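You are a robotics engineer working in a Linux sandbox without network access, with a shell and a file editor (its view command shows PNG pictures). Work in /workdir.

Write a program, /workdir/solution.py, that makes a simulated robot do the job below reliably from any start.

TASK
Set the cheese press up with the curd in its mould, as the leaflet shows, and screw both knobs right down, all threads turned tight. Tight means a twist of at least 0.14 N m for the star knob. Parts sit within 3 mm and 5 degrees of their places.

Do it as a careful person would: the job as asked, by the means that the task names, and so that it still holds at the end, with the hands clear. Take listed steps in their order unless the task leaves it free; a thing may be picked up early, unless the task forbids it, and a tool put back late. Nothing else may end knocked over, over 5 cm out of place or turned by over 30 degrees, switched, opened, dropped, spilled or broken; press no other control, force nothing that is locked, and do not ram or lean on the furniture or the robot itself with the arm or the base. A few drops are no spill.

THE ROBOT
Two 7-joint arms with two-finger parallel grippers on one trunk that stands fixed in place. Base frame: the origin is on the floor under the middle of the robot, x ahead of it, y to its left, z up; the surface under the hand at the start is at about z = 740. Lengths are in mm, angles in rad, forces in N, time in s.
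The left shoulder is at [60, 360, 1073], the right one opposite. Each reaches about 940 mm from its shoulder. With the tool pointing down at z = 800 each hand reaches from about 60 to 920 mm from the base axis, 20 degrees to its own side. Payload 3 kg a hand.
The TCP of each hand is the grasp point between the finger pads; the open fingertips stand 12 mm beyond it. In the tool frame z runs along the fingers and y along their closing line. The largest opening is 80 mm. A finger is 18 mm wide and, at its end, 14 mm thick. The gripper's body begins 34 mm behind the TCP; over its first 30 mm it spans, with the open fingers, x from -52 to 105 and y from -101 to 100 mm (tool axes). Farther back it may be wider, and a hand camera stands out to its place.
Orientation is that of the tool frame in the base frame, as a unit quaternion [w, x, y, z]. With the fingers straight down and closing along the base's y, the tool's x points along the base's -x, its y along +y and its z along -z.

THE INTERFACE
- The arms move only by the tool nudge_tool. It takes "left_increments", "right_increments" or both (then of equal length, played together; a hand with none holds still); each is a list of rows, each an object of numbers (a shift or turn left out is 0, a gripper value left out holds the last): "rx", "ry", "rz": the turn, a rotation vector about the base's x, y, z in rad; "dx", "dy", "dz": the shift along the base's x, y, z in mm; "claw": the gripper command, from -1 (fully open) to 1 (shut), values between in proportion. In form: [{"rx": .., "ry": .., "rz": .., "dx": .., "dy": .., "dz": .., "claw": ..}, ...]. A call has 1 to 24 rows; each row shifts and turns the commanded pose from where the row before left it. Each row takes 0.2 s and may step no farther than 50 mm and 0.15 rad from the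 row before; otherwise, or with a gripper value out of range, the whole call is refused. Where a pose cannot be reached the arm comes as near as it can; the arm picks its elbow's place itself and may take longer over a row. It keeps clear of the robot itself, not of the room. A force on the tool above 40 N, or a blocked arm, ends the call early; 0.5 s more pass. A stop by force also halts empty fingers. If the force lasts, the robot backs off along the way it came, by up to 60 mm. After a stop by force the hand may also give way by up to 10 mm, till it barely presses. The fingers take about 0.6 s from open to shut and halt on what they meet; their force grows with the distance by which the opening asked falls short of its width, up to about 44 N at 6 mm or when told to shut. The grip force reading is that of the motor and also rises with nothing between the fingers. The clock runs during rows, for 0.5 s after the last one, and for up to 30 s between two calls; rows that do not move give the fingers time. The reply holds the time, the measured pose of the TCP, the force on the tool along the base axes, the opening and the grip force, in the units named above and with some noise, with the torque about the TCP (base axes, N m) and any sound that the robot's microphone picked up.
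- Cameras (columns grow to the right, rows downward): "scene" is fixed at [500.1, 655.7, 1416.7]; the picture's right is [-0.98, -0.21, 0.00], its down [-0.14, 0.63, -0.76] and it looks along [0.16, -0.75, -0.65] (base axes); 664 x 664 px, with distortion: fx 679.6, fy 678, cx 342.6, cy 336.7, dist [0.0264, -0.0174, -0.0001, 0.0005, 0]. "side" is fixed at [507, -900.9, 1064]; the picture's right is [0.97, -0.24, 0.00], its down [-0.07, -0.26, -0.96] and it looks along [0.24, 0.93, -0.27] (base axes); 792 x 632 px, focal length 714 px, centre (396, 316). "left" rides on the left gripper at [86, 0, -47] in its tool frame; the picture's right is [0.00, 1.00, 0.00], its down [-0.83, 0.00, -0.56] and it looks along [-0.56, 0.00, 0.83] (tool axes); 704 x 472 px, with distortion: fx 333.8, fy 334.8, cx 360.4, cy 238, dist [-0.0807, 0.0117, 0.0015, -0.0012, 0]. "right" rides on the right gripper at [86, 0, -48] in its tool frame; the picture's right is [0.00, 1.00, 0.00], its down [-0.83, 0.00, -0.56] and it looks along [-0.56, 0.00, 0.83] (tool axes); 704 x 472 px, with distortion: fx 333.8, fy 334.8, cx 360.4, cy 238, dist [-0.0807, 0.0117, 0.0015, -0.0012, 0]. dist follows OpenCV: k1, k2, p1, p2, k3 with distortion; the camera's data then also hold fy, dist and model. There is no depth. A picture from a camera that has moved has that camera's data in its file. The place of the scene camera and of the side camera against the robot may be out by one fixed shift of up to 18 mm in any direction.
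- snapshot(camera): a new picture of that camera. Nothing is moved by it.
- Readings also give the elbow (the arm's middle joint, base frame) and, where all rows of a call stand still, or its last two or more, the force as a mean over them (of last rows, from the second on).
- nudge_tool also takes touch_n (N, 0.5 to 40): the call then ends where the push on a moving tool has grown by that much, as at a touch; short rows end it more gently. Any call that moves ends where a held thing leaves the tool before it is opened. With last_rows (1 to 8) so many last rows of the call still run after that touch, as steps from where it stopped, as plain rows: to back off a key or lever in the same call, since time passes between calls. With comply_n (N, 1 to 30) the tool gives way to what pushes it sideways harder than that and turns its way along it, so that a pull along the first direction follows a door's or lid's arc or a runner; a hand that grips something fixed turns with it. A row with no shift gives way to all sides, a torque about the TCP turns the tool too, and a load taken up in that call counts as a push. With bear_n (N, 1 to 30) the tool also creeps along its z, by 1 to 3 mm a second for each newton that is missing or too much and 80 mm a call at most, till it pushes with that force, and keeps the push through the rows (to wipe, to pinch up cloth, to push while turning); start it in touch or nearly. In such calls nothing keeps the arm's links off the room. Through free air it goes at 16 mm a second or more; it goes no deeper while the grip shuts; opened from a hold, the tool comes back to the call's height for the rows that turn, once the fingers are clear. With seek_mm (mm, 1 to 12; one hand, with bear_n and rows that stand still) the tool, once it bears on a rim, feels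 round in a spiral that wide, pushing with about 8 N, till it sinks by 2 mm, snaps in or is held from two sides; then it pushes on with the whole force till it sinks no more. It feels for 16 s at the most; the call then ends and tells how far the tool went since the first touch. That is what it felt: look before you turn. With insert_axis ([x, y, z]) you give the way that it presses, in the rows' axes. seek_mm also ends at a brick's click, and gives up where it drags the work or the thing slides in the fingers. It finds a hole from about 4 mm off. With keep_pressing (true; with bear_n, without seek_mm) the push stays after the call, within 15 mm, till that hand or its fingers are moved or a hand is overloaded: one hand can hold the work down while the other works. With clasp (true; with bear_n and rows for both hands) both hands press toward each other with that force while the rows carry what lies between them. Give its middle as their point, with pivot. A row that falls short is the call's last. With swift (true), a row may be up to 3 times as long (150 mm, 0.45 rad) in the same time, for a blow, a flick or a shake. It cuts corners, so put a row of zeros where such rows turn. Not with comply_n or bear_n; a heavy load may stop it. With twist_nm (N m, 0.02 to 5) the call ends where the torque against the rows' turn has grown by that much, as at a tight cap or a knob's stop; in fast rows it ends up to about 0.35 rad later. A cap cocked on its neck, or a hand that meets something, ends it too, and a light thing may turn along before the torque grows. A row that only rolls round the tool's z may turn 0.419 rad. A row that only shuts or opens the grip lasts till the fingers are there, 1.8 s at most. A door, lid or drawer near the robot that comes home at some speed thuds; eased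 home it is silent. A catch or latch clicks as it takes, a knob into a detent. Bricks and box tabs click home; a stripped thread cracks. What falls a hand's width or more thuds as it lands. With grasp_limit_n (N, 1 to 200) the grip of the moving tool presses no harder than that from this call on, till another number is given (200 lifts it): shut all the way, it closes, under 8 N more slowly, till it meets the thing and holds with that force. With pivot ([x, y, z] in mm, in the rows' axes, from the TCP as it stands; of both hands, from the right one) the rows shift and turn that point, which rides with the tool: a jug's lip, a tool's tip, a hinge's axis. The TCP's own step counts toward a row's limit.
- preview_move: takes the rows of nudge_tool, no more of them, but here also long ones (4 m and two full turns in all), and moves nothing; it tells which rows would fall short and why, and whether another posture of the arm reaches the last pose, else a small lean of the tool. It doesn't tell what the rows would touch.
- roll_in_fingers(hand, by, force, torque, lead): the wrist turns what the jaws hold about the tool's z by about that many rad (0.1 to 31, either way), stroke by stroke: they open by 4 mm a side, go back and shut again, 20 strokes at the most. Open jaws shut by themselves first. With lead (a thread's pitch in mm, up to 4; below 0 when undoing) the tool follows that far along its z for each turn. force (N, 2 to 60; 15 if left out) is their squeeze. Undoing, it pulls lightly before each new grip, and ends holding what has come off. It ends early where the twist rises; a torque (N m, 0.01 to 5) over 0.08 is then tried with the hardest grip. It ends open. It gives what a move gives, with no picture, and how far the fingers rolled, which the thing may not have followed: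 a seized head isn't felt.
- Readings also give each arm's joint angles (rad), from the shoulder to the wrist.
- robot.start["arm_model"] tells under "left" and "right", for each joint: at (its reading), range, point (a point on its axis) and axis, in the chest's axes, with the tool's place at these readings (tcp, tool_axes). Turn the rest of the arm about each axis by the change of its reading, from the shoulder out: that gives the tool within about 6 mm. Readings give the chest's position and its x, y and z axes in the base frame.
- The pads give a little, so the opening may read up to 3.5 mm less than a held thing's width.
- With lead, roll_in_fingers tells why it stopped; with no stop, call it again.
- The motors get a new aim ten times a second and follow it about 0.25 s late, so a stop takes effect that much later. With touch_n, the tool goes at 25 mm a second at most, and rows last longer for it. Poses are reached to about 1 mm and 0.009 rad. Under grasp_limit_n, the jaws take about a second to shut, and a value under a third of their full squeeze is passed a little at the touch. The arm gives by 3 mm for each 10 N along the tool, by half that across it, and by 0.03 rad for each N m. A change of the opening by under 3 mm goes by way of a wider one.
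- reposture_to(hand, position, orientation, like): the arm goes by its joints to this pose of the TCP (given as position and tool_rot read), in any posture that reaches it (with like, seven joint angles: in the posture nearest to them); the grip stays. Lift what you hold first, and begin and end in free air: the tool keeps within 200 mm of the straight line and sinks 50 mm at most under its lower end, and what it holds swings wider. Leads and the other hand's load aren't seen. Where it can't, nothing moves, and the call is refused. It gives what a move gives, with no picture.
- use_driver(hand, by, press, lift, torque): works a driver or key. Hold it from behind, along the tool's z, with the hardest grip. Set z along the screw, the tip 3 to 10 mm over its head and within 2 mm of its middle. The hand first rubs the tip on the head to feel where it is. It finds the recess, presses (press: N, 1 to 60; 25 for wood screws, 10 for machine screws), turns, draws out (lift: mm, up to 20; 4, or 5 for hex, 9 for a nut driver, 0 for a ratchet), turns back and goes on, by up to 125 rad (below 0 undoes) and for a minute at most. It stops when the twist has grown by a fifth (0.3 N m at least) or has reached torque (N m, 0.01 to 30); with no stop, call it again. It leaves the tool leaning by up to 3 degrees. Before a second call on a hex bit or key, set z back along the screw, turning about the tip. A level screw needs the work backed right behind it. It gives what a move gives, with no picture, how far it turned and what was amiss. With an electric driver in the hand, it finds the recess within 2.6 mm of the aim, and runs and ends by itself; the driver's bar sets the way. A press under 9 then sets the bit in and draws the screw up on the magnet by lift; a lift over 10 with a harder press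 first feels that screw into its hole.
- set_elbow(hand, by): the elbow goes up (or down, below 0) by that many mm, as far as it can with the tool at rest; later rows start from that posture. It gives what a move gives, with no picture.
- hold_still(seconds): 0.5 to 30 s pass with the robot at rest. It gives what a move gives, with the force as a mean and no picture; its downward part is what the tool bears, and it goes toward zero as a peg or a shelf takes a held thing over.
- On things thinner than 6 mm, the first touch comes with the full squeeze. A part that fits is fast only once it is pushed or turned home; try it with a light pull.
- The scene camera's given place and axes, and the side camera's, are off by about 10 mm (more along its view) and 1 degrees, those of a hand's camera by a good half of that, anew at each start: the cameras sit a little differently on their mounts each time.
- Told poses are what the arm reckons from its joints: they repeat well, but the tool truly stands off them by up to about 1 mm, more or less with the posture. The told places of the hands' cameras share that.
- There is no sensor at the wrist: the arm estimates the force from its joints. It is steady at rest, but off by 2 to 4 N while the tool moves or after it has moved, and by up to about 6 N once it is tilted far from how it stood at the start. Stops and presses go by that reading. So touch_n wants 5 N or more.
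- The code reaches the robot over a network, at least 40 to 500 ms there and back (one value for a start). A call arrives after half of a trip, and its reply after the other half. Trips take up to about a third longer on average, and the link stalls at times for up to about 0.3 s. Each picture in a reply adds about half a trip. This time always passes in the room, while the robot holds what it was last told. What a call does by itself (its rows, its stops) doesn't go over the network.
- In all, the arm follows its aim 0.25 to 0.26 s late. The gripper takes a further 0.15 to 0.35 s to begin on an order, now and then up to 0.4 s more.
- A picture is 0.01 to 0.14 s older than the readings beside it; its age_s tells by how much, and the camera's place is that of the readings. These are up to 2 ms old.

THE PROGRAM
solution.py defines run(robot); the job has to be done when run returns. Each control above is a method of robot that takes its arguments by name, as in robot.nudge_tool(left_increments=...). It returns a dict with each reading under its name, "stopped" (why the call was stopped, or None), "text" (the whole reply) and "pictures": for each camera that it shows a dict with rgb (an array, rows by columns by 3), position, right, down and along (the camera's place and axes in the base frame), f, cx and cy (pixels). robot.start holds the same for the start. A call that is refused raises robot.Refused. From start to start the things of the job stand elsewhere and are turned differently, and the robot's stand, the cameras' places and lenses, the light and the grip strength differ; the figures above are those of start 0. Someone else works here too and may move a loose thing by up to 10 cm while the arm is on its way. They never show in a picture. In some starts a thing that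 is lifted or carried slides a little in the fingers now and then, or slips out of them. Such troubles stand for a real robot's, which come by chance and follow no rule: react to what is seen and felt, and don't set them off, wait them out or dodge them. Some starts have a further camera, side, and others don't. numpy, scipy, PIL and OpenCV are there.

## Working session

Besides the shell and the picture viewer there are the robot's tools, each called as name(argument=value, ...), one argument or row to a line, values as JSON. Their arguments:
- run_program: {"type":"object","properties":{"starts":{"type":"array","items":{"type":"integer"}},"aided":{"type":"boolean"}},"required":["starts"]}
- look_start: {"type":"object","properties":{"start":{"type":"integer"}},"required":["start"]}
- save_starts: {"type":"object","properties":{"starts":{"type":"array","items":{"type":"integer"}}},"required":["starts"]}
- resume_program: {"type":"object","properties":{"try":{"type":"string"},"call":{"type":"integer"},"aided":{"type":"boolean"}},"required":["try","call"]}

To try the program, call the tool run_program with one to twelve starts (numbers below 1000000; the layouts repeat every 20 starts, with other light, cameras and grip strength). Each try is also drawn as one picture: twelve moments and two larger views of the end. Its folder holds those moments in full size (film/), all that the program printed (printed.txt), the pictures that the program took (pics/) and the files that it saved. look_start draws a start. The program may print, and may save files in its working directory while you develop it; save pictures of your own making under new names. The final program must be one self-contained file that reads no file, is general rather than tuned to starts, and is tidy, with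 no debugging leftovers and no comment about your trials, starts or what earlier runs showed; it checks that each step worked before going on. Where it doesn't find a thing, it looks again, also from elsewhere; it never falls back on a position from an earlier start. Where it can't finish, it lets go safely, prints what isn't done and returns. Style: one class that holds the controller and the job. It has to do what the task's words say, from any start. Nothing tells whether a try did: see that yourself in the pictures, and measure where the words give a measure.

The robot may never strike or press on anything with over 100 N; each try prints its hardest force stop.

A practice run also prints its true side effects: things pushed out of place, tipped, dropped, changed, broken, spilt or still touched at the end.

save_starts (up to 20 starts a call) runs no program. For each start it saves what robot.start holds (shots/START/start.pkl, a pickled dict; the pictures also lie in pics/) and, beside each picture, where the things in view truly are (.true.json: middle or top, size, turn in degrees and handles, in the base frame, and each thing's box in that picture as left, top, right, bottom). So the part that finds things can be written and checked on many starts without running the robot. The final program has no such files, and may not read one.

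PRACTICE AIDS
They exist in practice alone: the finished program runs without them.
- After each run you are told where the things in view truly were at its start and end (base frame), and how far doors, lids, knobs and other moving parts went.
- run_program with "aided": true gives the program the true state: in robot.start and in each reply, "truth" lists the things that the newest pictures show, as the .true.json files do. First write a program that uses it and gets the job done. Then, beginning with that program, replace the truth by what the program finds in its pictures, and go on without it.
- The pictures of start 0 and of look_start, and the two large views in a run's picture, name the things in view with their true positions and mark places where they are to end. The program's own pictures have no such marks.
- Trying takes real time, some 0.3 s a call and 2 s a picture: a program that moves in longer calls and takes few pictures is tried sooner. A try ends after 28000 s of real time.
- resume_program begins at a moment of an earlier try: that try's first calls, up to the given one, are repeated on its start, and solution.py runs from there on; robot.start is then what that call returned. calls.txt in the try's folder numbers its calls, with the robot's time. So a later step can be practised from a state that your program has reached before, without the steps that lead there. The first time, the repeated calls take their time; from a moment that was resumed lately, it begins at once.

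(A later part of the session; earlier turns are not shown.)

```bash
cd /workdir; cat src/e_plan.py
```

```text
# ---------------------------------------------------------------- reach, clearance, grips and paths

SHOULDERS = {"left": np.array([60.0, 360.0, 1073.0]), "right": np.array([60.0, -360.0, 1073.0])}
SIDES = {"left": 1, "right": -1}
DOWN = turn(math.pi * Y)
UPPER_ARM, LOWER_ARM, LONGEST_STRETCH = 326.6, 392.8, 716.5
ROLL_RANGE = (-3.648, 2.077)
MAP_CORNER, MAP_SIZE = np.array([380, -800]), np.array([820, 1600])
MARGINS = (2, 4, 7, 11, 17, 26, 40)


def lattice(xs, ys, zs):
    return np.array(list(itertools.product(xs, ys, zs)), float)


# Points on the hand's body in the tool's frame: palm, flanks, the box, the camera, its stalk and the last link.
HAND = np.vstack([
    lattice(steps(-32, 32, 11), steps(-101, 101, 11), [-34]), lattice([-32, 32], steps(-101, 101, 11), [-56, -80, -102]),
    lattice(steps(-32, 32, 11), [-101, 101], [-100]), lattice([-25, 25], steps(-97, 75, 12), [-124, -147]),
    lattice([-52, -42], steps(-20, 20, 11), [-39, -60, -82]), lattice(steps(73, 106, 11), steps(-17, 17, 12), [-36, -75]),
    lattice(steps(40, 68, 10), [-8, 8], [-52, -85]), *[circle(49, -z, gap=13)[:, :3] for z in (100, 130, 160, 190)]])
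# Points on the wrist, from its middle: toward the hand, along the tool, and toward the arm's inner side.
WRIST = np.vstack([*[circle(52, z, gap=14)[:, :3] for z in steps(-56, 114, 15)], circle(40, 130, gap=14)[:, :3],
                   lattice([20, 35, 50], [52], steps(-48, 48, 16))])
WRIST = WRIST[WRIST[:, 1] > -36]
# Points on the forearm: toward the inner side, across, and back from the wrist.
FOREARM = np.vstack([circle(54, back, inner, gap=17)[:, :3] for back in steps(35, 300, 22)
                     for inner in {max(0, 76 - 0.29 * back), 0}])


def finger_points(opening):
    """Points on the ends of the fingers and of their shoulders, in the tool's frame."""
    return np.vstack([lattice(steps(low[0], high[0], 4.5), steps(low[1], high[1], 4.7), [high[2]])
                      for low, high in fingers(opening).boxes])


def corner(a, b, opposite):
    """The angle between two sides of a triangle."""
    return np.arccos(np.clip((a ** 2 + b ** 2 - opposite ** 2) / (2 * a * b), -1, 1))


def posture(hand, tools):
    """How an arm stands, elbow up, for each of these tool poses."""
    axis = tools[:, :3, 2]
    hub = tools[:, :3, 3] - 207 * axis - SHOULDERS[hand]
    forearm = unit(unit(hub) - 0.5 * Z)
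    for _ in range(4):
        ahead = unit(forearm - (forearm * axis).sum(1, keepdims=True) * axis)
        wrist = hub - 88 * ahead
        stretch = np.linalg.norm(wrist, axis=1, keepdims=True)
        slope = np.arcsin(wrist[:, 2:] / stretch) - corner(stretch, LOWER_ARM, UPPER_ARM) - 0.212
        forearm = np.cos(slope) * unit(wrist * (1, 1, 0)) + np.sin(slope) * Z
    roll = SIDES[hand] * np.arctan2(-(ahead * tools[:, :3, 1]).sum(1), -(ahead * tools[:, :3, 0]).sum(1))
    roll = np.where(roll > sum(ROLL_RANGE) / 2 + math.pi, roll - 2 * math.pi, roll)
    elbow_hinge, wrist_hinge = unit(np.cross(Z, wrist)), np.cross(ahead, axis)
    twist = np.arctan2((np.cross(wrist_hinge, elbow_hinge) * forearm).sum(1), (wrist_hinge * elbow_hinge).sum(1))
    return Record(wrist=wrist + SHOULDERS[hand], stretch=stretch[:, 0], ahead=ahead, forearm=forearm, roll=roll,
                  inner=-SIDES[hand] * wrist_hinge, twist=SIDES[hand] * twist,
                  flex=np.arccos(np.clip((forearm * axis).sum(1), -1, 1)))


def joint_angles(hand, tool):
    """The angles of that posture for one tool pose."""
    arm, side = posture(hand, tool[None]), SIDES[hand]
    wrist, stretch = arm.wrist[0] - SHOULDERS[hand], arm.stretch[0]
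    angles = (-side * math.atan2(wrist[1], wrist[0]), angle_between(Z, wrist) - corner(stretch, UPPER_ARM, LOWER_ARM) - 0.255,
              0, math.pi + 0.467 - corner(UPPER_ARM, LOWER_ARM, stretch), arm.twist[0], arm.flex[0], arm.roll[0])
    return [float(angle) for angle in angles]


def strain(hand, tools, slack=0.0):
    """A cost for each tool pose: low well within reach, endless beyond it or over at the other arm's side."""
    arm = posture(hand, tools)
    spare = np.minimum(arm.roll - ROLL_RANGE[0], ROLL_RANGE[1] - arm.roll)
    lean = np.arccos(np.clip(-tools[:, 2, 2], -1, 1))
    cost = (np.maximum(arm.stretch - 675, 0) / 20) ** 2 + 4 * np.maximum(0.5 - spare, 0) + 0.6 * (lean / 0.35) ** 2
    fine = ((arm.stretch < LONGEST_STRETCH + slack) & (np.minimum(spare, arm.flex - 0.1) > 0.2 - 0.03 * slack)
            & (np.abs(arm.twist) < 1.3 + 0.06 * slack) & (lean < 1.0 + 0.03 * slack) & (tools[:, 1, 3] * SIDES[hand] > -260 - 3 * slack))
    return np.where(fine, cost + 0.05 * np.abs(arm.roll) + 4 * np.maximum(np.abs(arm.twist) - 0.8, 0), math.inf)


def map_cells(points):
    cells = np.clip((points[..., :2] - MAP_CORNER + 0.5).astype(np.int32), 0, MAP_SIZE - 1)
    return cells[..., 0] * MAP_SIZE[1] + cells[..., 1]


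def relief(things, snags=(), slack=0.0):
    """The scene to plan in: a height map of the things for each margin by which they are widened, the frame that
    leads into the maps, the tool poses that went wrong before, and the slack by which limits may be passed."""
    heights = np.full(MAP_SIZE.prod(), TABLE, np.float32)
    for thing in things:
        points = carry(thing.pose, SHAPES[thing.kind].skin)
        np.maximum.at(heights, map_cells(points), points[:, 2].astype(np.float32))
    maps = [heights.reshape(MAP_SIZE)]
    for growth in np.diff(MARGINS, prepend=0):
        maps.append(cv2.dilate(maps[-1], cv2.getStructuringElement(cv2.MORPH_ELLIPSE, (2 * growth + 1,) * 2)))
    return Record(maps=[heights.ravel() for heights in maps[1:]], frame=shift(), snags=snags, slack=slack)


def spread_out(tools, points):
    return points.astype(np.float32) @ tools[:, :3, :3].transpose(0, 2, 1).astype(np.float32) + tools[:, None, :3, 3]


def rises(scene, hand, tools, opening, load=None):
    """How far each tool pose would have to rise for the arm to clear everything, by ever wider margins."""
    arm = posture(hand, tools)
    wrists, forearms = tools.copy(), tools.copy()
    wrists[:, :3] = np.stack([arm.ahead, tools[:, :3, 2], arm.inner, arm.wrist], 2)
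    forearms[:, :3] = np.stack([arm.inner, np.cross(arm.forearm, arm.inner), -arm.forearm, arm.wrist], 2)
    tools, wrists, forearms = scene.frame @ tools, scene.frame @ wrists, scene.frame @ forearms
    groups = [(spread_out(tools, finger_points(opening)), 1.0, (0, 1, 2, 4)), (spread_out(tools, HAND), 4.0, (2, 3, 4, 5)),
              (spread_out(wrists, WRIST), 6.0, (3, 4, 5, 6)), (spread_out(forearms, FOREARM), 6.0, (3, 4, 5, 6))]
    if load is not None:
        groups.append((spread_out(tools, load), 1.0, (0, 1, 2, 4)))
    needs = []
    for points, gap, levels in groups:
        cells = map_cells(points)
        needs.append([(scene.maps[level][cells] - points[..., 2]).max(1) + gap for level in levels])
    return np.max(needs, 0)


def raised(tools, heights):
    tools = np.array(tools)
    tools[..., 2, 3] += heights
    return tools


def judge(scene, hand, tools, opening, give, per_mm, headroom):
    """The cost of each tool pose and the rise that it needs, of which give is allowed.
    The arm must also reach the pose raised by the headroom."""
    cost = np.maximum(strain(hand, tools, scene.slack), strain(hand, raised(tools, headroom), scene.slack))
    rise, fine = np.zeros(len(tools)), np.flatnonzero(np.isfinite(cost))
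    for some in np.array_split(fine, len(fine) // 400 + 1) if len(fine) else ():
        needs = np.maximum(rises(scene, hand, tools[some], opening)[:3], 0)
        options = per_mm * needs + 1.5 * (needs[:, None] < needs - 0.5).sum(1) + np.maximum(needs - give, 0)
        options[needs > give + scene.slack] = math.inf
        rise[some] = np.take_along_axis(needs, options.argmin(0)[None], 0)[0]
        cost[some] += options.min(0)
    for snag in scene.snags:
        near = np.linalg.norm((tools - snag)[:, :2, 3], axis=1) < 25
        cost += 6 * (near & (np.linalg.norm((tools - snag)[:, :3, :3], axis=(1, 2)) < 0.6))
    return cost, rise


def handling(width, tips, give, seat, entry, drop=1.0, force=200.0, support="base"):
    """width: between the pads. tips: how far the fingertips stay over the part's underside; give: how much more they may.
    seat, entry: that underside's height over the base's, when home and when it first meets the press.
    drop: how far it may slide home after it is let go. support: what it is centred on."""
    return Record(width=width, tips=tips, give=give, seat=seat, entry=entry, drop=drop, force=force, support=support)


HANDLING = {
    "tray": handling(3, 4.5, 1, 23.8, 31),
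    "mould": handling(64, 36, 7, 27.2, 33.5, support="tray"),
    "curd": handling(54, 24, 3, 27.2, 91.2, 52, 5.0, support="mould"),
    "follower": handling(16, 12, 7, 75.7, 91.2, 8, support="mould"),
    "pusher": handling(35.6, 17, 7, 83.1, 103.3, 8, support="follower"),
    "oak bar": handling(40, 3, 7, 118.4, ROD_TOP, 52),
    "spring": handling(15.6, 14, 7, 136.3, ROD_TOP, 22),
    "red bar": handling(24, 1.5, 5, 166.4, ROD_TOP, 14),
    "collar": handling(22, 1.5, 3, 178.1, ROD_TOP, 6),
    "knob": handling(34, 4.5, 7, 196.7, ROD_TOP),
}
KNOB_DOWN, PITCH, LOBE = 189.3, 1.25, math.pi / 3
FULL_CIRCLE = np.array([turn(angle * DEG * Z) for angle in range(0, 360, 10)])


def grip_pose(tips, lean):
    """The tool leaning about its closing line, its fingers' lowest point at height tips, its pads on the z axis."""
    pose = turn(lean * Y) @ DOWN
    lowest = carry(pose, finger_points(0))[:, 2].min()
    pads = carry(pose, (float(np.clip(-9 * lean, -4, 4)), 0, 7))
    return shift(-pads[0], 0, tips - lowest) @ pose


def grips_for(kind):
    """The ways to hold a part, as tool poses in its frame; their costs; whether each is central enough to fit it;
    and the turns about its axis that leave the part the same."""
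    tips, found = HANDLING[kind].tips, []
    if kind == "tray":
        for angle, side, lean, shallow in itertools.product(range(-60, 241, 10), (-1, 1), range(-30, 31, 10), (0, 3, 6)):
            site = turn(angle * DEG * Z) @ shift(50.5) @ turn(side * math.pi / 2 * Z)
            found.append((site @ grip_pose(tips + shallow, lean * DEG), 0.3 * shallow + abs(lean) / 30, True))
        turns = FULL_CIRCLE[:1]
    elif kind.endswith("bar"):
        for along, lean in itertools.product(range(-72, 73, 6), range(-36, 37, 6)):
            found.append((shift(along) @ grip_pose(tips, lean * DEG), (along / 35) ** 2, abs(along) < 50))
        turns = FULL_CIRCLE[::18]
    else:
        found = [(grip_pose(tips, lean * DEG), 0.0, True) for lean in range(-42, 43, 6)]
        turns = FULL_CIRCLE
    poses, costs, central = (np.array(column) for column in zip(*found))
    camera_low = np.maximum(-poses[:, 2, 0], 0)
    alone = Record(kind=kind, pose=shift(780, 360, TABLE))
    opening = min(80, HANDLING[kind].width + (14 if kind == "tray" else 30))
    free = rises(relief([alone]), "left", alone.pose @ poses, opening)[0] < 0.5
    return Record(poses=poses[free], costs=(costs + (10 if kind == "spring" else 2) * camera_low)[free],
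                  central=central[free], turns=turns)


GRIPS = {kind: grips_for(kind) for kind in PARTS}


def judge_turns(scene, hand, poses, grips, *limits):
    """The tool poses that hold a part at each of these poses with each grip, and their costs and rises."""
    tools = poses[:, None] @ grips[None]
    costs, needs = (values.reshape(tools.shape[:2]) for values in judge(scene, hand, tools.reshape(-1, 4, 4), *limits))
    return Record(tools=tools, costs=costs, rises=needs)


def best_turns(*choices):
    """For each grip, the cheapest of those."""
    found = judge_turns(*choices)
    best = found.costs.argmin(0), np.arange(found.costs.shape[1])
    return Record(tools=found.tools[best], costs=found.costs[best], rises=found.rises[best])


def picks(scene, hand, kind, pose):
    """For each grip, the best way to take a part at this pose, with the fingers wide open or else less so."""
    how, best = HANDLING[kind], None
    poses = pose @ GRIPS[kind].turns[::6 if kind == "knob" else 1]
    for gap, extra in ((14 if kind == "tray" else 30 if kind.endswith("bar") else 20, 0.0), (9, 1.0)):
        opening = min(80, how.width + gap)
        found = best_turns(scene, hand, poses, GRIPS[kind].poses, opening, how.give, 0.5, 60)
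        found.costs, found.openings = found.costs + extra + GRIPS[kind].costs, np.full(len(found.costs), opening)
        best = best or found
        better = found.costs < best.costs
        for key, values in vars(found).items():
            getattr(best, key)[better] = values[better]
    return best


def seatings(scene, hand, kind, seat, grips=None):
    """For each of these grips, or else of all, the best way to let a part go at its seat in the press."""
    how = HANDLING[kind]
    found = best_turns(scene, hand, seat @ GRIPS[kind].turns, GRIPS[kind].poses if grips is None else grips,
                       how.width + 7, how.drop, 0.06, how.entry - how.seat + 14)
    if grips is None:
        found.costs[~GRIPS[kind].central] = math.inf
    return found


def set_downs(scene, hand, kind, spot, grips, width=None):
    """For each grip, the best way to set a part down on a free spot."""
    opening = min(80, (width or HANDLING[kind].width) + 12)
    return best_turns(scene, hand, spot @ GRIPS[kind].turns, grips, opening, 2.5, 0.5, 60)


def plan_strokes(scene, pose):
    """The hand and the grip that turn a knob at this pose best, and the headings between which its strokes run."""
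    best, grips = Record(cost=math.inf), GRIPS["knob"].poses
    for hand in SIDES:
        costs = judge_turns(scene, hand, shift(*pose[:3, 3]) @ FULL_CIRCLE, grips, 48, 0.5, 0, 45).costs + GRIPS["knob"].costs
        for lobes in (1, 2):
            worst = np.max([np.roll(costs, -k, 0) for k in range(6 * lobes + 1)], 0) + 6 / lobes
            low, grip = np.unravel_index(worst.argmin(), worst.shape)
            if worst[low, grip] < best.cost:
                best = Record(cost=worst[low, grip], hand=hand, grip=grips[grip], low=low * 10 * DEG,
                              high=low * 10 * DEG + lobes * LOBE)
    return best


def bare_ground(views, things):
    """A map of where the views show the bare table, or a board or a part lies."""
    seen = 0
    for view in views:
        image, weight = from_above(view, TABLE)
        seen = np.maximum(seen, likeness(log_colour(image) - view.table, "table") * (weight > 0.05))
    to_map = np.float32([[0, CELL, AREA[2] - MAP_CORNER[1]], [CELL, 0, AREA[0] - MAP_CORNER[0]]])
    bare = cv2.warpAffine(np.uint8(cv2.blur(seen, (5, 5)) > 0.25), to_map, tuple(int(n) for n in MAP_SIZE[::-1]))
    bare.ravel()[relief(things).maps[0] > TABLE + 1] = 1
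    return cv2.morphologyEx(bare, cv2.MORPH_CLOSE, np.ones((15, 15), np.uint8)).ravel() > 0


def footprint(kind):
    skin = SHAPES[kind].skin
    return skin[::len(skin) // 300] * (1, 1, 0)


def free_spots(scene, kind, things, bare):
    """Poses at which a part would stand level on bare ground, with room round it."""
< truncated lines 284-326 >
...nd in SIDES))

    for tried, spot in enumerate(sorted(free_spots(without, kind, others, bare), key=rough_cost)[:180:3]):
        if tried >= 12 and np.isfinite(best.cost):
            break
        leg = cheapest({first: taking[first]}, {first: set_downs(without, first, kind, spot, grips.poses)})
        if leg.cost + 4 < best.cost:
            leg.cost += 4 + cheapest({hand: picks(without, hand, kind, spot) for hand in SIDES}, seating).cost
            if leg.cost < best.cost:
                best, leg.spot = leg, spot
    return best


def plan_clearing(parts, centres, things, bare, snags):
    """How to take one of these parts that lies close to the centres to a free spot well away; None if none does."""
    def distance(pose):
        return min(np.linalg.norm((pose - centre)[:2, 3]) for centre in centres)

    for part in sorted((part for part in parts if distance(part.pose) < 210), key=lambda part: distance(part.pose)):
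        kind, others = part.kind, [thing for thing in things if thing is not part]
        scene, without = relief(things, snags), relief(others, snags)
        taking = {hand: picks(scene, hand, kind, part.pose) for hand in SIDES}
        spots = [spot for spot in free_spots(without, kind, others, bare) if distance(spot) > 270 and spot[0, 3] < 740]
        for spot in sorted(spots, key=lambda spot: np.linalg.norm((spot - part.pose)[:2, 3]))[:60:3]:
            plan = cheapest(taking, {hand: set_downs(without, hand, kind, spot, GRIPS[kind].poses) for hand in SIDES})
            if plan.cost < 16:
                plan.part, plan.spot = part, spot
                return plan
    return None


def rim_grips(part):
    """Tool poses that hold a fallen part across its widest rim, with the closing line level."""
    shape, found = SHAPES[part.kind], []
    rim = shape.skin[np.linalg.norm(shape.skin[:, :2], axis=1) > 0.95 * shape.radius, 2]
    lowest, inset = carry(part.pose, shape.skin)[:, 2].min(), min(6, np.ptp(rim) / 2)
    sides = part.pose @ FULL_CIRCLE[::3]
    for side in sides[np.abs(sides[:, 2, 1]) < 0.3]:
        for along, lean in itertools.product(np.unique(steps(rim.min() + inset, rim.max() - inset, 12)), range(-48, 49, 8)):
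            x, y, z = carry(part.pose, along * Z)
            facing = turn(math.atan2(-side[0, 1], side[1, 1]) * Z)
            found.append(shift(x, y, lowest) @ facing @ grip_pose(max(1.5, z - lowest - 8), lean * DEG))
    return np.array(found)


def plan_righting(part, others, bare, snags):
    """How to take a fallen part and tip it, so that it comes to stand, or to lie more nearly so, or at least handier."""
    kind, width, tools = part.kind, 2 * SHAPES[part.kind].radius, rim_grips(part)
    scene, without, now = relief([part, *others], snags), relief(others, snags), way_of(kind, part.pose)
    aims = [(way.tip + share * way.basin, 6 * share ** 2 + 10 * math.sqrt(way.tip))
            for way in RESTS[kind] if way.tip < now.tip for share in (0, 0.35, 0.7, 1)]
    aims += [(math.pi - tip, cost) for tip, cost in aims if kind in EITHER_WAY_UP] + [(now.tip, 45)]
    options = []
    for tool, (tip, cost), sign in itertools.product(tools, aims, (-1, 1)):
        angle = sign * tip - math.atan2(part.pose[:3, 2] @ np.cross(tool[:3, 1], Z), part.pose[2, 2])
        if (turn(angle * tool[:3, 1]) @ tool)[2, 2] < -0.55:
            options.append((tool, stance(kind, turn(angle * tool[:3, 1]) @ part.pose), cost))
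    tools, stances, extra = (np.array(column) for column in zip(*options))
    opening, taking, best = min(80, width + 14), {}, Record(cost=math.inf)
    for hand in SIDES:
        costs, needs = judge(scene, hand, tools, opening, 2, 1.0, 60)
        taking[hand] = Record(tools=tools, costs=costs + extra, rises=needs, openings=np.full(len(tools), opening))
    spots = [spot for spot in free_spots(without, "mould" if width > 30 else "pusher", others, bare) if spot[0, 3] > 600]
    spots, grips = sorted(spots, key=lambda spot: np.linalg.norm((spot - part.pose)[:2, 3])), stances @ inverse(part.pose) @ tools
    for spot in spots[::len(spots) // 24 + 1]:
        plan = cheapest(taking, {hand: set_downs(without, hand, kind, spot, grips, width) for hand in SIDES})
        if plan.cost < best.cost - 1.5:
            best, plan.spot, plan.stance, plan.width = plan, spot, stances[plan.grip], width
    return best


def moved(things, change):
    return [Record(kind=thing.kind, pose=change @ thing.pose) for thing in things]


def pick_cost(part, others, snags):
    scene = relief([part, *others], snags)
    if way_of(part.kind, part.pose).tip:
        steep = [tool for tool in rim_grips(part) if tool[2, 2] > -0.93]
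        return min(judge(scene, hand, np.array(steep), 2 * SHAPES[part.kind].radius + 14, 2, 1.0, 60)[0].min() for hand in SIDES)
    return min(picks(scene, hand, part.kind, part.pose).costs.min() for hand in SIDES)


def best_hold(scene, path, tools, opening):
    """The cost, the hand and the one of these tool poses that go along with a path of changes best."""
    best = Record(cost=math.inf)
    for hand in SIDES:
        some = tools[np.isfinite(strain(hand, tools) + strain(hand, path[-1] @ tools))]
        if len(some):
            costs = judge_turns(scene, hand, np.array(path[:0:-3] + path[:1]), some, opening, 0, 0, 45).costs.max(0)
            if costs.min() < best.cost:
                best = Record(cost=costs.min(), hand=hand, tool=some[costs.argmin()], opening=opening, path=path)
    return best


def slides(bar, others, bare):
    """The paths, in small steps, along which a bar can slide without meeting anything."""
    scene, outline = relief(others), carry(bar.pose, footprint(bar.kind))
    paths, seen = [[shift()]], {(0, 0)}
    for path in paths:
        ground = ground_under(carry(path[-1], outline), others).max()
        for step in ((-1, 0), (0, -1), (0, 1), (-1, -1), (-1, 1)) if len(path) < 32 else ():
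            place = tuple(np.rint(path[-1][:2, 3] / 10) + step)
            change = shift(*np.multiply(place, 10))
            cells = map_cells(carry(change, outline))
            if (place not in seen and bare[cells].mean() > 0.75
                    and scene.maps[min(len(path) - 1, 1)][cells].max() < ground + 1.5):
                seen.add(place)
                paths.append([*path, change])
    return paths[1:]


def plan_drag(bar, others, bare, snags):
    """How to draw a bar along the ground, by pressing on it, toward a place where it is easier to take;
    None if there is no way."""
    scene, grips, way = relief(others, snags), GRIPS[bar.kind], RESTS[bar.kind][0]
    tops = carry(bar.pose, lattice(steps(-84, 84, 28), [0], [SHAPES[bar.kind].height]))
    leans = (FULL_CIRCLE[::2, None] @ np.array([grip_pose(0, lean * DEG) for lean in range(0, 43, 6)])).reshape(-1, 4, 4)
    presses = np.vstack([shift(*top) @ leans for top in tops])
    level = (shift(*bar.pose[:3, 3]) @ turn(heading(bar.pose) * Z) @ grips.turns[:, None] @ grips.poses[::2]).reshape(-1, 4, 4)

    def rough_cost(path):
        costs = np.minimum(*(strain(hand, path[-1] @ level) for hand in SIDES)) + np.tile(grips.costs[::2], 2)
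        return costs.min() + len(path) / 6

    def cost(path):
        there = Record(kind=bar.kind, pose=resting(bar.kind, way, path[-1] @ bar.pose, others, (0, 0)))
        return pick_cost(there, others, snags) + len(path) / 6

    limit = min(pick_cost(bar, others, snags), 30) - 10
    paths = sorted(slides(bar, others, bare), key=rough_cost)[:40:2] if limit > 0 else []
    for path in itertools.takewhile(lambda path: cost(path) < limit, sorted(paths, key=cost)):
        for end in range(len(path), min(len(path) - 1, 4), -3):
            hold = best_hold(scene, path[:end], presses, 4)
            if hold.cost < 16:
                return hold
    return None


def trailing(base, x, bearing):
    """How the base moves, step by step, while its rod at x is drawn at this bearing and its other end trails."""
    rod, outward = carry(base, (x, 0, 0)), np.sign(x) * base[:3, 0]
    pull, tail = carry(turn(bearing * Z), outward), rod - 210 * outward
    for distance in range(0, 181, 10):
        hitch = rod + distance * pull
        way = unit(hitch - tail)
        tail = hitch - 210 * way
        yield shift(*hitch) @ turn((math.atan2(way[1], way[0]) - math.atan2(outward[1], outward[0])) * Z) @ shift(*-rod)


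def tows(base, rods, scene, bare):
    """Where the base gets to by one tow at these rods, then by two and by three: a list of journeys for each."""
    outline = carry(base, rectangle(109.8, 67.2, 0, 4.0)[:, :3])

    def crowding(change):
        cells = map_cells(carry(change, outline))
        return ((scene.maps[2][cells] > TABLE + 2).sum() + 5 * (scene.maps[0][cells] > TABLE + 2).sum()
                + (~bare[cells]).sum() / 20)

    journeys, seen, allowed = [Record(change=shift(), length=0, first=None)], set(), crowding(shift()) + 1.5
    for _ in range(3):
        starts, journeys = journeys[::len(journeys) // 100 + 1], []
        for start, x, bearing in itertools.product(starts, rods, range(-120, 121, 20)):
            changes = (change @ start.change for change in trailing(start.change @ base, x, bearing * DEG))
            path = list(itertools.takewhile(lambda change: crowding(change) < allowed, changes))
            for end in range(len(path) - 1, 1, -2):
                place = tuple(np.rint(carry(path[end] @ base, lattice(RODS, [0], [0]))[:, :2].ravel() / 16))
                if place not in seen:
                    seen.add(place)
                    journeys.append(Record(change=path[end], length=start.length + 100 + 10 * end,
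                                           first=start.first or Record(x=x, path=path[:end + 1])))
        yield journeys


def plan_tow(press, rods, part, seat, others, bare, snags):
    """How to begin drawing the press by these rods to where the part is easier to take and to fit
    and the knobs are easier to turn; None if there is no such place."""
    base, scene, alone, kind = press[0].pose, relief([part, *others], snags), relief(press), part.kind
    opening, takes = min(80, HANDLING[kind].width + 9), {}
    tools = (part.pose @ GRIPS[kind].turns[:, None] @ GRIPS[kind].poses).reshape(-1, 4, 4)
    tools = rim_grips(part) if way_of(kind, part.pose).tip else tools
    for hand in SIDES:
        costs = judge(scene, hand, tools, opening, 4, 0.5, 60)[0]
        takes[hand] = tools[np.argsort(costs)[:min(24, np.isfinite(costs).sum())]]

    def rough_cost(journey):
        alone.frame = inverse(journey.change)
        taking = [judge(alone, hand, tools, opening, 4, 0.5, 0)[0].min() for hand, tools in takes.items() if len(tools)]
        far = [min(np.linalg.norm(carry(journey.change @ base, (x, 0, 0))[:2] - shoulder[:2])
                   for shoulder in SHOULDERS.values()) for x in RODS]
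        return min([30, *taking]) + np.maximum(np.subtract(far, 760), 0).sum() / 15 + journey.length / 100

    def hardship(change):
        things = [*moved(press, change), *others]
        around = relief(things, snags)
        costs = [pick_cost(part, things, snags),
                 min(seatings(around, hand, kind, change @ seat).costs.min() for hand in SIDES)]
        costs += [plan_strokes(around, change @ base @ shift(x, 0, KNOB_DOWN)).cost for x in rods]
        return np.minimum(costs, 40) @ (1, 1, 0.5, 0.5)[:len(costs)]

    leans = np.array([grip_pose(ROD_TOP - 16, lean * DEG) for lean in range(-12, 25, 6)])
    grips, best, limit = (FULL_CIRCLE[::3, None] @ leans).reshape(-1, 4, 4), None, hardship(shift()) - 5
    for journeys in tows(base, rods, scene, bare):
        for journey in sorted(journeys, key=rough_cost)[:30:2]:
            cost = hardship(journey.change) + journey.length / 100
            hold = best_hold(scene, journey.first.path, base @ shift(journey.first.x) @ grips, 30) if cost < limit else None
            if hold and cost + hold.cost / 4 < limit:
                best, limit, hold.x = hold, cost + hold.cost / 4, journey.first.x
        if best and limit < 22:
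            break
    return best


def sweep(hand, start, goal, count):
    """Tool poses from start to goal: round the shoulder, and with a roll that the wrist's range allows."""
    ends = []
    for tool, roll in zip((start, goal), SIDES[hand] * posture(hand, np.array([start, goal])).roll):
        x, y, z = tool[:3, 3] - SHOULDERS[hand]
        bearing = math.atan2(y, x)
        local = turn(-bearing * Z) @ tool
        lean = turn_between(-Z, local[:3, 2])
        twist = roll + wrap(heading(inverse(lean) @ local @ DOWN) - roll)
        ends.append(np.r_[bearing, math.hypot(x, y), z, twist, turn_vector(lean)])
    return np.array([shift(*SHOULDERS[hand]) @ turn(e[0] * Z) @ shift(e[1], 0, e[2]) @ turn(e[4:]) @ turn(e[3] * Z) @ DOWN
                     for e in np.linspace(*ends, count)])


def arch(heights):
    """The lowest line without a hollow that lies over these heights."""
    line_, places = np.array(heights, float), np.arange(len(heights))
    for a, b in itertools.combinations(places, 2):
        line_[a:b + 1] = np.maximum(line_[a:b + 1], np.interp(places[a:b + 1], (a, b), (heights[a], heights[b])))
    return line_


def within_reach(hand, tools, stretch=LONGEST_STRETCH):
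    """The tool poses, drawn toward the shoulder where the arm would have to stretch farther than that."""
    tools = np.array(tools)
    for _ in range(3):
        excess = np.maximum(posture(hand, tools).stretch - stretch, 0)
        tools[:, :3, 3] -= excess[:, None] * unit((tools[:, :3, 3] - SHOULDERS[hand]) * (1, 1, 0))
    return tools


def straight_up(hand, tool, height):
    """Poses from the tool's up by that height, as straight as the arm's reach allows."""
    heights = steps(0, height, 30)
    return within_reach(hand, raised([tool] * len(heights), heights), max(LONGEST_STRETCH, *posture(hand, tool[None]).stretch))


def route(scene, hand, start, goal, opening, load, floor):
    """Tool poses from over the start to over the goal, clear of everything, with nothing under the floor."""
    turning = np.ptp(posture(hand, np.array([start, goal])).roll) + angle_between(start[:3, 2], goal[:3, 2])
    tools = sweep(hand, start, goal, int(max(np.linalg.norm((goal - start)[:2, 3]) / 14, turning / 0.1)) + 2)
    lowest = finger_points(opening) if load is None else np.vstack([finger_points(opening), load])
    heights = np.full(len(tools), -math.inf)
    heights[[0, -1]] = start[2, 3], goal[2, 3]
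    for _ in range(5):
        need = np.maximum(rises(scene, hand, tools, opening, load)[3] + 12, floor - spread_out(tools, lowest)[..., 2].min(1))
        need = np.pad(tools[:, 2, 3] + need, 1, "edge")
        heights = arch(np.max([heights, need[:-2], need[1:-1], need[2:]], 0))
        tools[:, 2, 3] = heights
        if posture(hand, tools).stretch.max() < LONGEST_STRETCH + 0.5:
            break
        tools = within_reach(hand, tools)
    return tools
```

```bash
cd /workdir; cat src/z_debug.py; cat tmp/rv.py; cat build.sh; cat tmp/ed.py
```

```text
# ---------------------------------------------------------------- practice only
import pickle, time, traceback, copy, base64, zlib
np.set_printoptions(suppress=True, precision=2, linewidth=220)
_LOG = open("log.txt", "w")
_D = Record(calls=0, job=None, looks=[], t0=time.process_time())


def _log(*a):
    print(f"[{_D.calls}]", *a, file=_LOG, flush=True)


def _fmt(pose):
    return f"{pose[:3, 3].round(1)} h{heading(pose) / DEG:.1f} t{angle_between(pose[:3, 2], Z) / DEG:.1f}"


def _dif(a, b):
    d = difference(a, b)
    return f"{d[:3].round(2)}{(d[3:] / DEG).round(1)}"


class _Spy:
    def __init__(self, robot):
        self.robot, self.start, self.Refused = robot, robot.start, robot.Refused

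    def __getattr__(self, name):
        def call(**k):
            try:
                r = getattr(self.robot, name)(**k)
            except self.Refused as e:
                _log("  ! REFUSED", name, e)
                raise
            _D.calls += 1
            if name == "reposture_to":
                h = k["hand"]
                _log("  reposture", h, np.array(_D.job.reading[h + "_joint angles"]), "->", np.array(r[h + "_joint angles"]), "want", np.array(k["like"]), f"dt {r['time'] - _D.job.reading['time']:.1f}", np.subtract(r[h + "_position"], k["position"]))
            if "twist_nm" in k:
                h = "left" if "left_increments" in k else "right"
                _log("      stroke", len(k[h + "_increments"]), r[h + "_position"], "F", r[h + "_contact_force"], "T", r[h + "_ft_torque"], "w", r[h + "_grip_width"])
            extra = [l for l in r.get("text", "").split("\n") if not l.startswith(("left", "right", "chest", "time"))]
            if name not in ("snapshot",) and (r.get("stopped") or any("heard" in l for l in extra)):
                h = "left" if "left_increments" in k or k.get("hand") == "left" else "right"
                _log("  !", name, r.get("stopped"), [l for l in extra if "heard" in l], r[h + "_position"], "F", r[h + "_contact_force"], "w", r[h + "_grip_width"])
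            return r
        return call


def _wrapf(name, say):
    f = globals()[name]

    def g(*a, **k):
        r = f(*a, **k)
        _log("   ", name, say(r, *a, **k))
        return r
    globals()[name] = g


def _wrapm(name, before=None, after=None):
    f = getattr(CheesePress, name)

    def g(self, *a, **k):
        if before:
            before(self, *a, **k)
        r = f(self, *a, **k)
        if after:
            after(self, r, *a, **k)
        return r
    setattr(CheesePress, name, g)


def _state(self):
    return copy.deepcopy({k: v for k, v in vars(self).items() if k not in ("robot", "reading", "bare", "lookouts")})


def _looked(self, view, hand):
    _D.looks.append(dict(call=_D.calls, view={k: v for k, v in vars(view).items() if k != "image"}, state=_state(self)))


def _arrived(self, r, hand, *poses, **k):
    e = difference(poses[-1], self.tool(hand))
    if (np.linalg.norm(e[:3]) > 2 or np.linalg.norm(e[3:]) > 0.02) and not self.reading["stopped"]:
        a = posture(hand, poses[-1][None])
        _log("  short", hand, _dif(poses[-1], self.tool(hand)), "goal", poses[-1][:3, 3], "stretch", a.stretch, "roll", a.roll, "q", self.reading[hand + "_joint angles"])


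def _surveyed(self, r):
    for t in self.things:
        _log("   ", t.kind, _fmt(t.pose), f"{t.share:.2f} {t.colour:.2f}")
    for h, m in self.mounts.items():
        _log("   ", h, _dif(CAMERA_MOUNT, m))
    cv2.imwrite("bare.png", self.bare.reshape(MAP_SIZE).astype(np.uint8) * 255)


_settle = settle
_wrapf("fit_held", lambda r, view, kind, grip: f"{kind} {r[1]:.2f} {_dif(grip, r[0])}")
_wrapf("fit_standing", lambda r, views, kind, pose, *a, **k: f"{kind} n{len(views)} {r[1]:.2f} {_dif(pose, r[0])}")
_wrapf("fit_rod_tops", lambda r, views, base, rods: f"{r[1]:.2f} {_dif(base, r[0])}")
_wrapf("plan_move", lambda r, part, *a, **k: f"{part.kind} {r.hand} cost {r.cost:.1f} lean {math.asin(np.clip((inverse(part.pose) @ r.tool)[2, 0], -1, 1)) / DEG:.0f} open {r.opening} spot {None if r.spot is None else _fmt(r.spot)}")
_wrapf("detect", lambda r, kind, *a, **k: f"{kind} " + "; ".join(f"{_fmt(t.pose)} {t.share:.2f} {t.colour:.2f}" for t in r)) if False else None
_wrapf("settle", lambda t, kind, pose, views, *a: f"{t.kind} n{len(views)} {_fmt(t.pose)} {t.share:.2f} {t.colour:.2f}")
_wrapf("sure", lambda r, t: f"{t.kind} {_fmt(t.pose)} {t.share:.2f} {t.colour:.2f} {r}")
_wrapm("look", after=_looked)
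_wrapm("move", after=_arrived)
_wrapm("feel", after=_arrived)
_wrapm("survey", after=_surveyed)
_wrapm("shut", after=lambda self, r, hand, force: _log("    shut w", self.width(hand), "g", self.reading[hand + "_grip_force"]))
_wrapm("stroke", after=lambda self, r, hand, knob, angle: _log("    stroked", np.round(r, 2), "after open", self.reading[hand + "_position"], self.width(hand), self.reading[hand + "_contact_force"], "knob", _fmt(knob.pose)))
_wrapm("let_go", before=lambda self, gap: _log("    let go", _fmt(inverse(self.base.pose) @ self.tool(self.held.hand) @ self.held.grip), "F", self.reading[self.held.hand + "_contact_force"]))
_wrapm("next_leg", before=lambda self: (_log(f"== {(STEPS + [('end', 0)])[len(self.fitted)]} held={bool(self.held)} t={self.reading['time']} cpu={time.process_time() - _D.t0:.0f}"), _D.looks.append(dict(call=_D.calls, state=_state(self)))))
for _n in ("insert", "put_aside", "drag", "tow", "screw_down", "check_seated", "gather"):
    _wrapm(_n, before=lambda self, *a, _n=_n: _log("  " + _n))
_wrapm("search", before=lambda self, kind, *a: _log("  search", kind))
_wrapf("plan_tow", lambda r, *a: r and f"{r.hand} {r.x} cost {r.cost:.1f} {_dif(a[0][0].pose, r.path[-1] @ a[0][0].pose)}")
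_wrapf("plan_righting", lambda r, part, *a: f"{part.kind} {_fmt(part.pose)} cost {r.cost:.1f} " + (f"{r.hand} lean {math.asin(r.tool[2, 0]) / DEG:.0f} spot {_fmt(r.spot)} stance {_fmt(r.stance)}" if r.cost < 1e9 else ""))
_wrapf("detect_anyhow", lambda r, kind, views, *a: f"{kind} n{len(views)} " + "; ".join(f"{_fmt(t.pose)} {t.share:.2f} {t.colour:.2f}" for t in r))
_wrapf("confirm", lambda t, *a: f"{t.kind} {_fmt(t.pose)} {t.share:.2f} {t.colour:.2f}")
_wrapf("plan_drag", lambda r, *a: r and f"{r.hand} {r.path[-1][:2, 3]}")
_wrapf("plan_clearing", lambda r, *a: r and f"{r.part.kind} {r.hand} {_fmt(r.spot)}")
_print = print


def print(*a, **k):
    if "file" not in k:
        _log("PRINT", *a)
    _print(*a, **k)


def run(robot):
    job = _D.job = CheesePress(_Spy(robot))
    try:
        _main(job) if "_main" in globals() else job.run()
    except BaseException:
        print(traceback.format_exc()[-1500:])
    finally:
        _log("end t", job.reading["time"], "cpu", time.process_time() - _D.t0)
        pickle.dump(dict(looks=_D.looks, bare=None if job.bare is None else np.packbits(job.bare)), open("looks.pkl", "wb"))
from dev import *
import json
def load_run(run):
    d=glob.glob(f'/workdir/runs/{run}*')[0]; D=pickle.load(open(d+'/looks.pkl','rb')); D['dir']=d
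    if D['bare'] is not None: D['bare']=np.unpackbits(D['bare'])[:MAP_SIZE.prod()]>0
    return D
def get(D,call):
    LL=[l for l in D['looks'] if 'view' in l]; k=[l['call'] for l in LL].index(call); L=LL[k]; v=Record(**L['view'])
    F=sorted([f for f in glob.glob(f"{D['dir']}/pics/*.png") if f.endswith(('left.png','right.png'))],key=lambda f:int(os.path.basename(f).split('_')[0])); f=F[len(F)-len(LL)+k]
    v.rgb=cv2.imread(f)[:,:,::-1]; im=cv2.transform(np.asarray(v.rgb,np.float32),OPPONENT); im[...,1:]=cv2.GaussianBlur(im[...,1:],(0,0),0.7); v.image=im
    return v,Record(**L['state'])
def state(D,call):
    return Record(**[l for l in D['looks'] if l['call']<=call][-1]['state'])
def items(v,S,only=None):
    back=inverse(v.camera); T=[]
    for t in S.things:
        pose=v.tool@S.held.grip if S.held and t is S.held.part else t.pose
        if only is None or t.kind in only: T.append((SHAPES[t.kind],back@pose))
    return [(s,p,[fingers_in(v)]+[o for o in T if o[1] is not p]) for s,p in T]
def full(v,its,gamma=0.8):
    im=(255*(v.rgb[:,:,::-1]/255.)**gamma).astype(np.uint8).copy()
    for shape,pose,bl in its:
        t=trace(v,shape,pose,bl,3)
        if t is None: continue
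        ok=(t.strength*np.exp(-0.5*(t.places/0.8)**2)).max(1)
        for (x,y),o in zip(t.pixels,ok): cv2.circle(im,(int(x*16),int(y*16)),12,(0,255,0) if o>0.4 else (255,0,255),-1,cv2.LINE_AA,4)
    return im[::-1,::-1]
if __name__=='__main__':
    D=load_run(sys.argv[1]); ims=[]
    for a in sys.argv[2:]:
        raw=a.endswith('r'); v,S=get(D,int(a.rstrip('r'))); ims.append(full(v,[] if raw else items(v,S)))
    grid(ims,'tmp/m1.png',min(2,len(ims)),1.0 if len(ims)<=4 else 0.75)
#!/bin/bash
# build.sh [final | extra files...]
cd /workdir
if [ "$1" = final ]; then cat src/[a-y]_*.py > solution.py; else cat src/[a-z]_*.py "$@" > solution.py; fi
python3 -c "import ast;ast.parse(open('solution.py').read())" && wc -l solution.py
def sub(f,a,b,n=1):
    s=open(f).read(); assert s.count(a)>=1,(f,a); assert n is None or s.count(a)==n,(f,a,s.count(a)); open(f,'w').write(s.replace(a,b))
B='src/b_models.py'; C='src/c_vision.py'; D='src/d_detect.py'; E='src/e_plan.py'; F='src/f_job.py'; ZZ='src/z_debug.py'
```

```bash
cd /workdir; sed -n 280,330p src/e_plan.py; cat src/a_geom.py
```

```text
def free_spots(scene, kind, things, bare):
    """Poses at which a part would stand level on bare ground, with room round it."""
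    outline, spots = footprint(kind), []
    angles = range(0, 360, 30) if kind == "tray" else range(0, 180, 15) if kind.endswith("bar") else [0]
    for x, y in itertools.product(range(570, 800, 20), range(-560, 561, 20)):
        ground = ground_under(np.array([[x, y, TABLE]]), things)[0]
        if ground > TABLE + 10 or scene.maps[5][map_cells(np.array([x, y]))] > ground + 1.5:
            continue
        for angle in angles:
            pose = shift(x, y, ground) @ turn(angle * DEG * Z)
            cells = map_cells(carry(pose, outline))
            if (scene.maps[4][cells].max() < ground + 1.5 and bare[cells].mean() > 0.97
                    and ground_under(carry(pose, 1.1 * outline), things).min() == ground):
                spots.append(pose)
    return spots


def cheapest(taking, leaving):
    """The cheapest hand and grip, given each hand's ways to take a part and to leave it."""
    hand = min(taking, key=lambda hand: (taking[hand].costs + leaving[hand].costs).min())
    costs, take = taking[hand].costs + leaving[hand].costs, taking[hand]
    k = costs.argmin()
    return Record(cost=costs[k], hand=hand, tool=raised(take.tools[k], take.rises[k]), opening=take.openings[k],
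                  grip=k, spot=None, stance=shift(), width=None)


def plan_move(part, seat, others, bare, snags):
    """How to take a part: straight to its seat or, where that is much easier, first to a free spot."""
    kind, grips = part.kind, GRIPS[part.kind]
    scene, without = relief([part, *others], snags), relief(others, snags)
    taking = {hand: picks(scene, hand, kind, part.pose) for hand in SIDES}
    seating = {hand: seatings(without, hand, kind, seat) for hand in SIDES}
    best = cheapest(taking, seating)
    first = min(taking, key=lambda hand: taking[hand].costs.min())
    least = taking[first].costs.min() + min((ways.costs + grips.costs).min() for ways in seating.values())
    if best.cost < 7 or best.cost <= least + 6:
        return best

    def rough_cost(spot):
        def reach(hand, ways):
            some = np.argsort(ways.costs)[:3]
            tools = spot @ grips.turns[::len(grips.turns) // 6 + 1, None] @ grips.poses[some]
            return min(50, (strain(hand, tools.reshape(-1, 4, 4)).reshape(-1, 3) + ways.costs[some]).min())
        return (np.linalg.norm((spot - part.pose)[:2, 3]) / 300 + reach(first, taking[first])
                + min(reach(hand, seating[hand]) for hand in SIDES))

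    for tried, spot in enumerate(sorted(free_spots(without, kind, others, bare), key=rough_cost)[:180:3]):
        if tried >= 12 and np.isfinite(best.cost):
            break
"""Assembles the cheese press as its leaflet shows and screws both knobs down.

Every thing is known by a small solid model. Models are fitted to the edges in the hand
cameras' pictures, both where they lie and while they are held; grips and paths are chosen
against the same models. Lengths are in mm, angles in rad, poses are 4 x 4 matrices.
"""
import collections
import contextlib
import itertools
import math
from types import SimpleNamespace as Record

import cv2
import numpy as np
from numpy.linalg import inv as inverse
from scipy.optimize import linprog
from scipy.spatial.transform import Rotation

# ---------------------------------------------------------------- geometry

X, Y, Z = np.eye(3)
DEG = math.pi / 180


def unit(v):
    return v / np.maximum(np.linalg.norm(v, axis=-1, keepdims=True), 1e-9)


def wrap(angle):
    return (angle + math.pi) % (2 * math.pi) - math.pi


def shift(x=0.0, y=0.0, z=0.0):
    pose = np.eye(4)
    pose[:3, 3] = x, y, z
    return pose


def turn(vector):
    pose = np.eye(4)
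    pose[:3, :3] = cv2.Rodrigues(np.array(vector, float))[0]
    return pose


def turn_between(a, b):
    """The shortest turn that takes direction a to direction b."""
    axis = np.cross(a, b)
    return turn(unit(axis) * math.atan2(np.linalg.norm(axis), np.dot(a, b)))


def turn_vector(pose):
    return Rotation.from_matrix(pose[:3, :3]).as_rotvec()


def angle_between(a, b):
    return math.atan2(np.linalg.norm(np.cross(a, b)), np.dot(a, b))


def carry(pose, points):
    return np.asarray(points, float) @ pose[:3, :3].T + pose[:3, 3]


def nudged(pose, change):
    """The pose shifted by change[:3] and turned about its own origin by change[3:6]."""
    moved = turn(change[3:6]) @ pose
    moved[:3, 3] = pose[:3, 3] + change[:3]
    return moved


def difference(start, end):
    """The change for which nudged(start, change) is end."""
    return np.r_[end[:3, 3] - start[:3, 3], turn_vector(end @ inverse(start))]


def heading(pose):
    return math.atan2(pose[1, 0], pose[0, 0])
```

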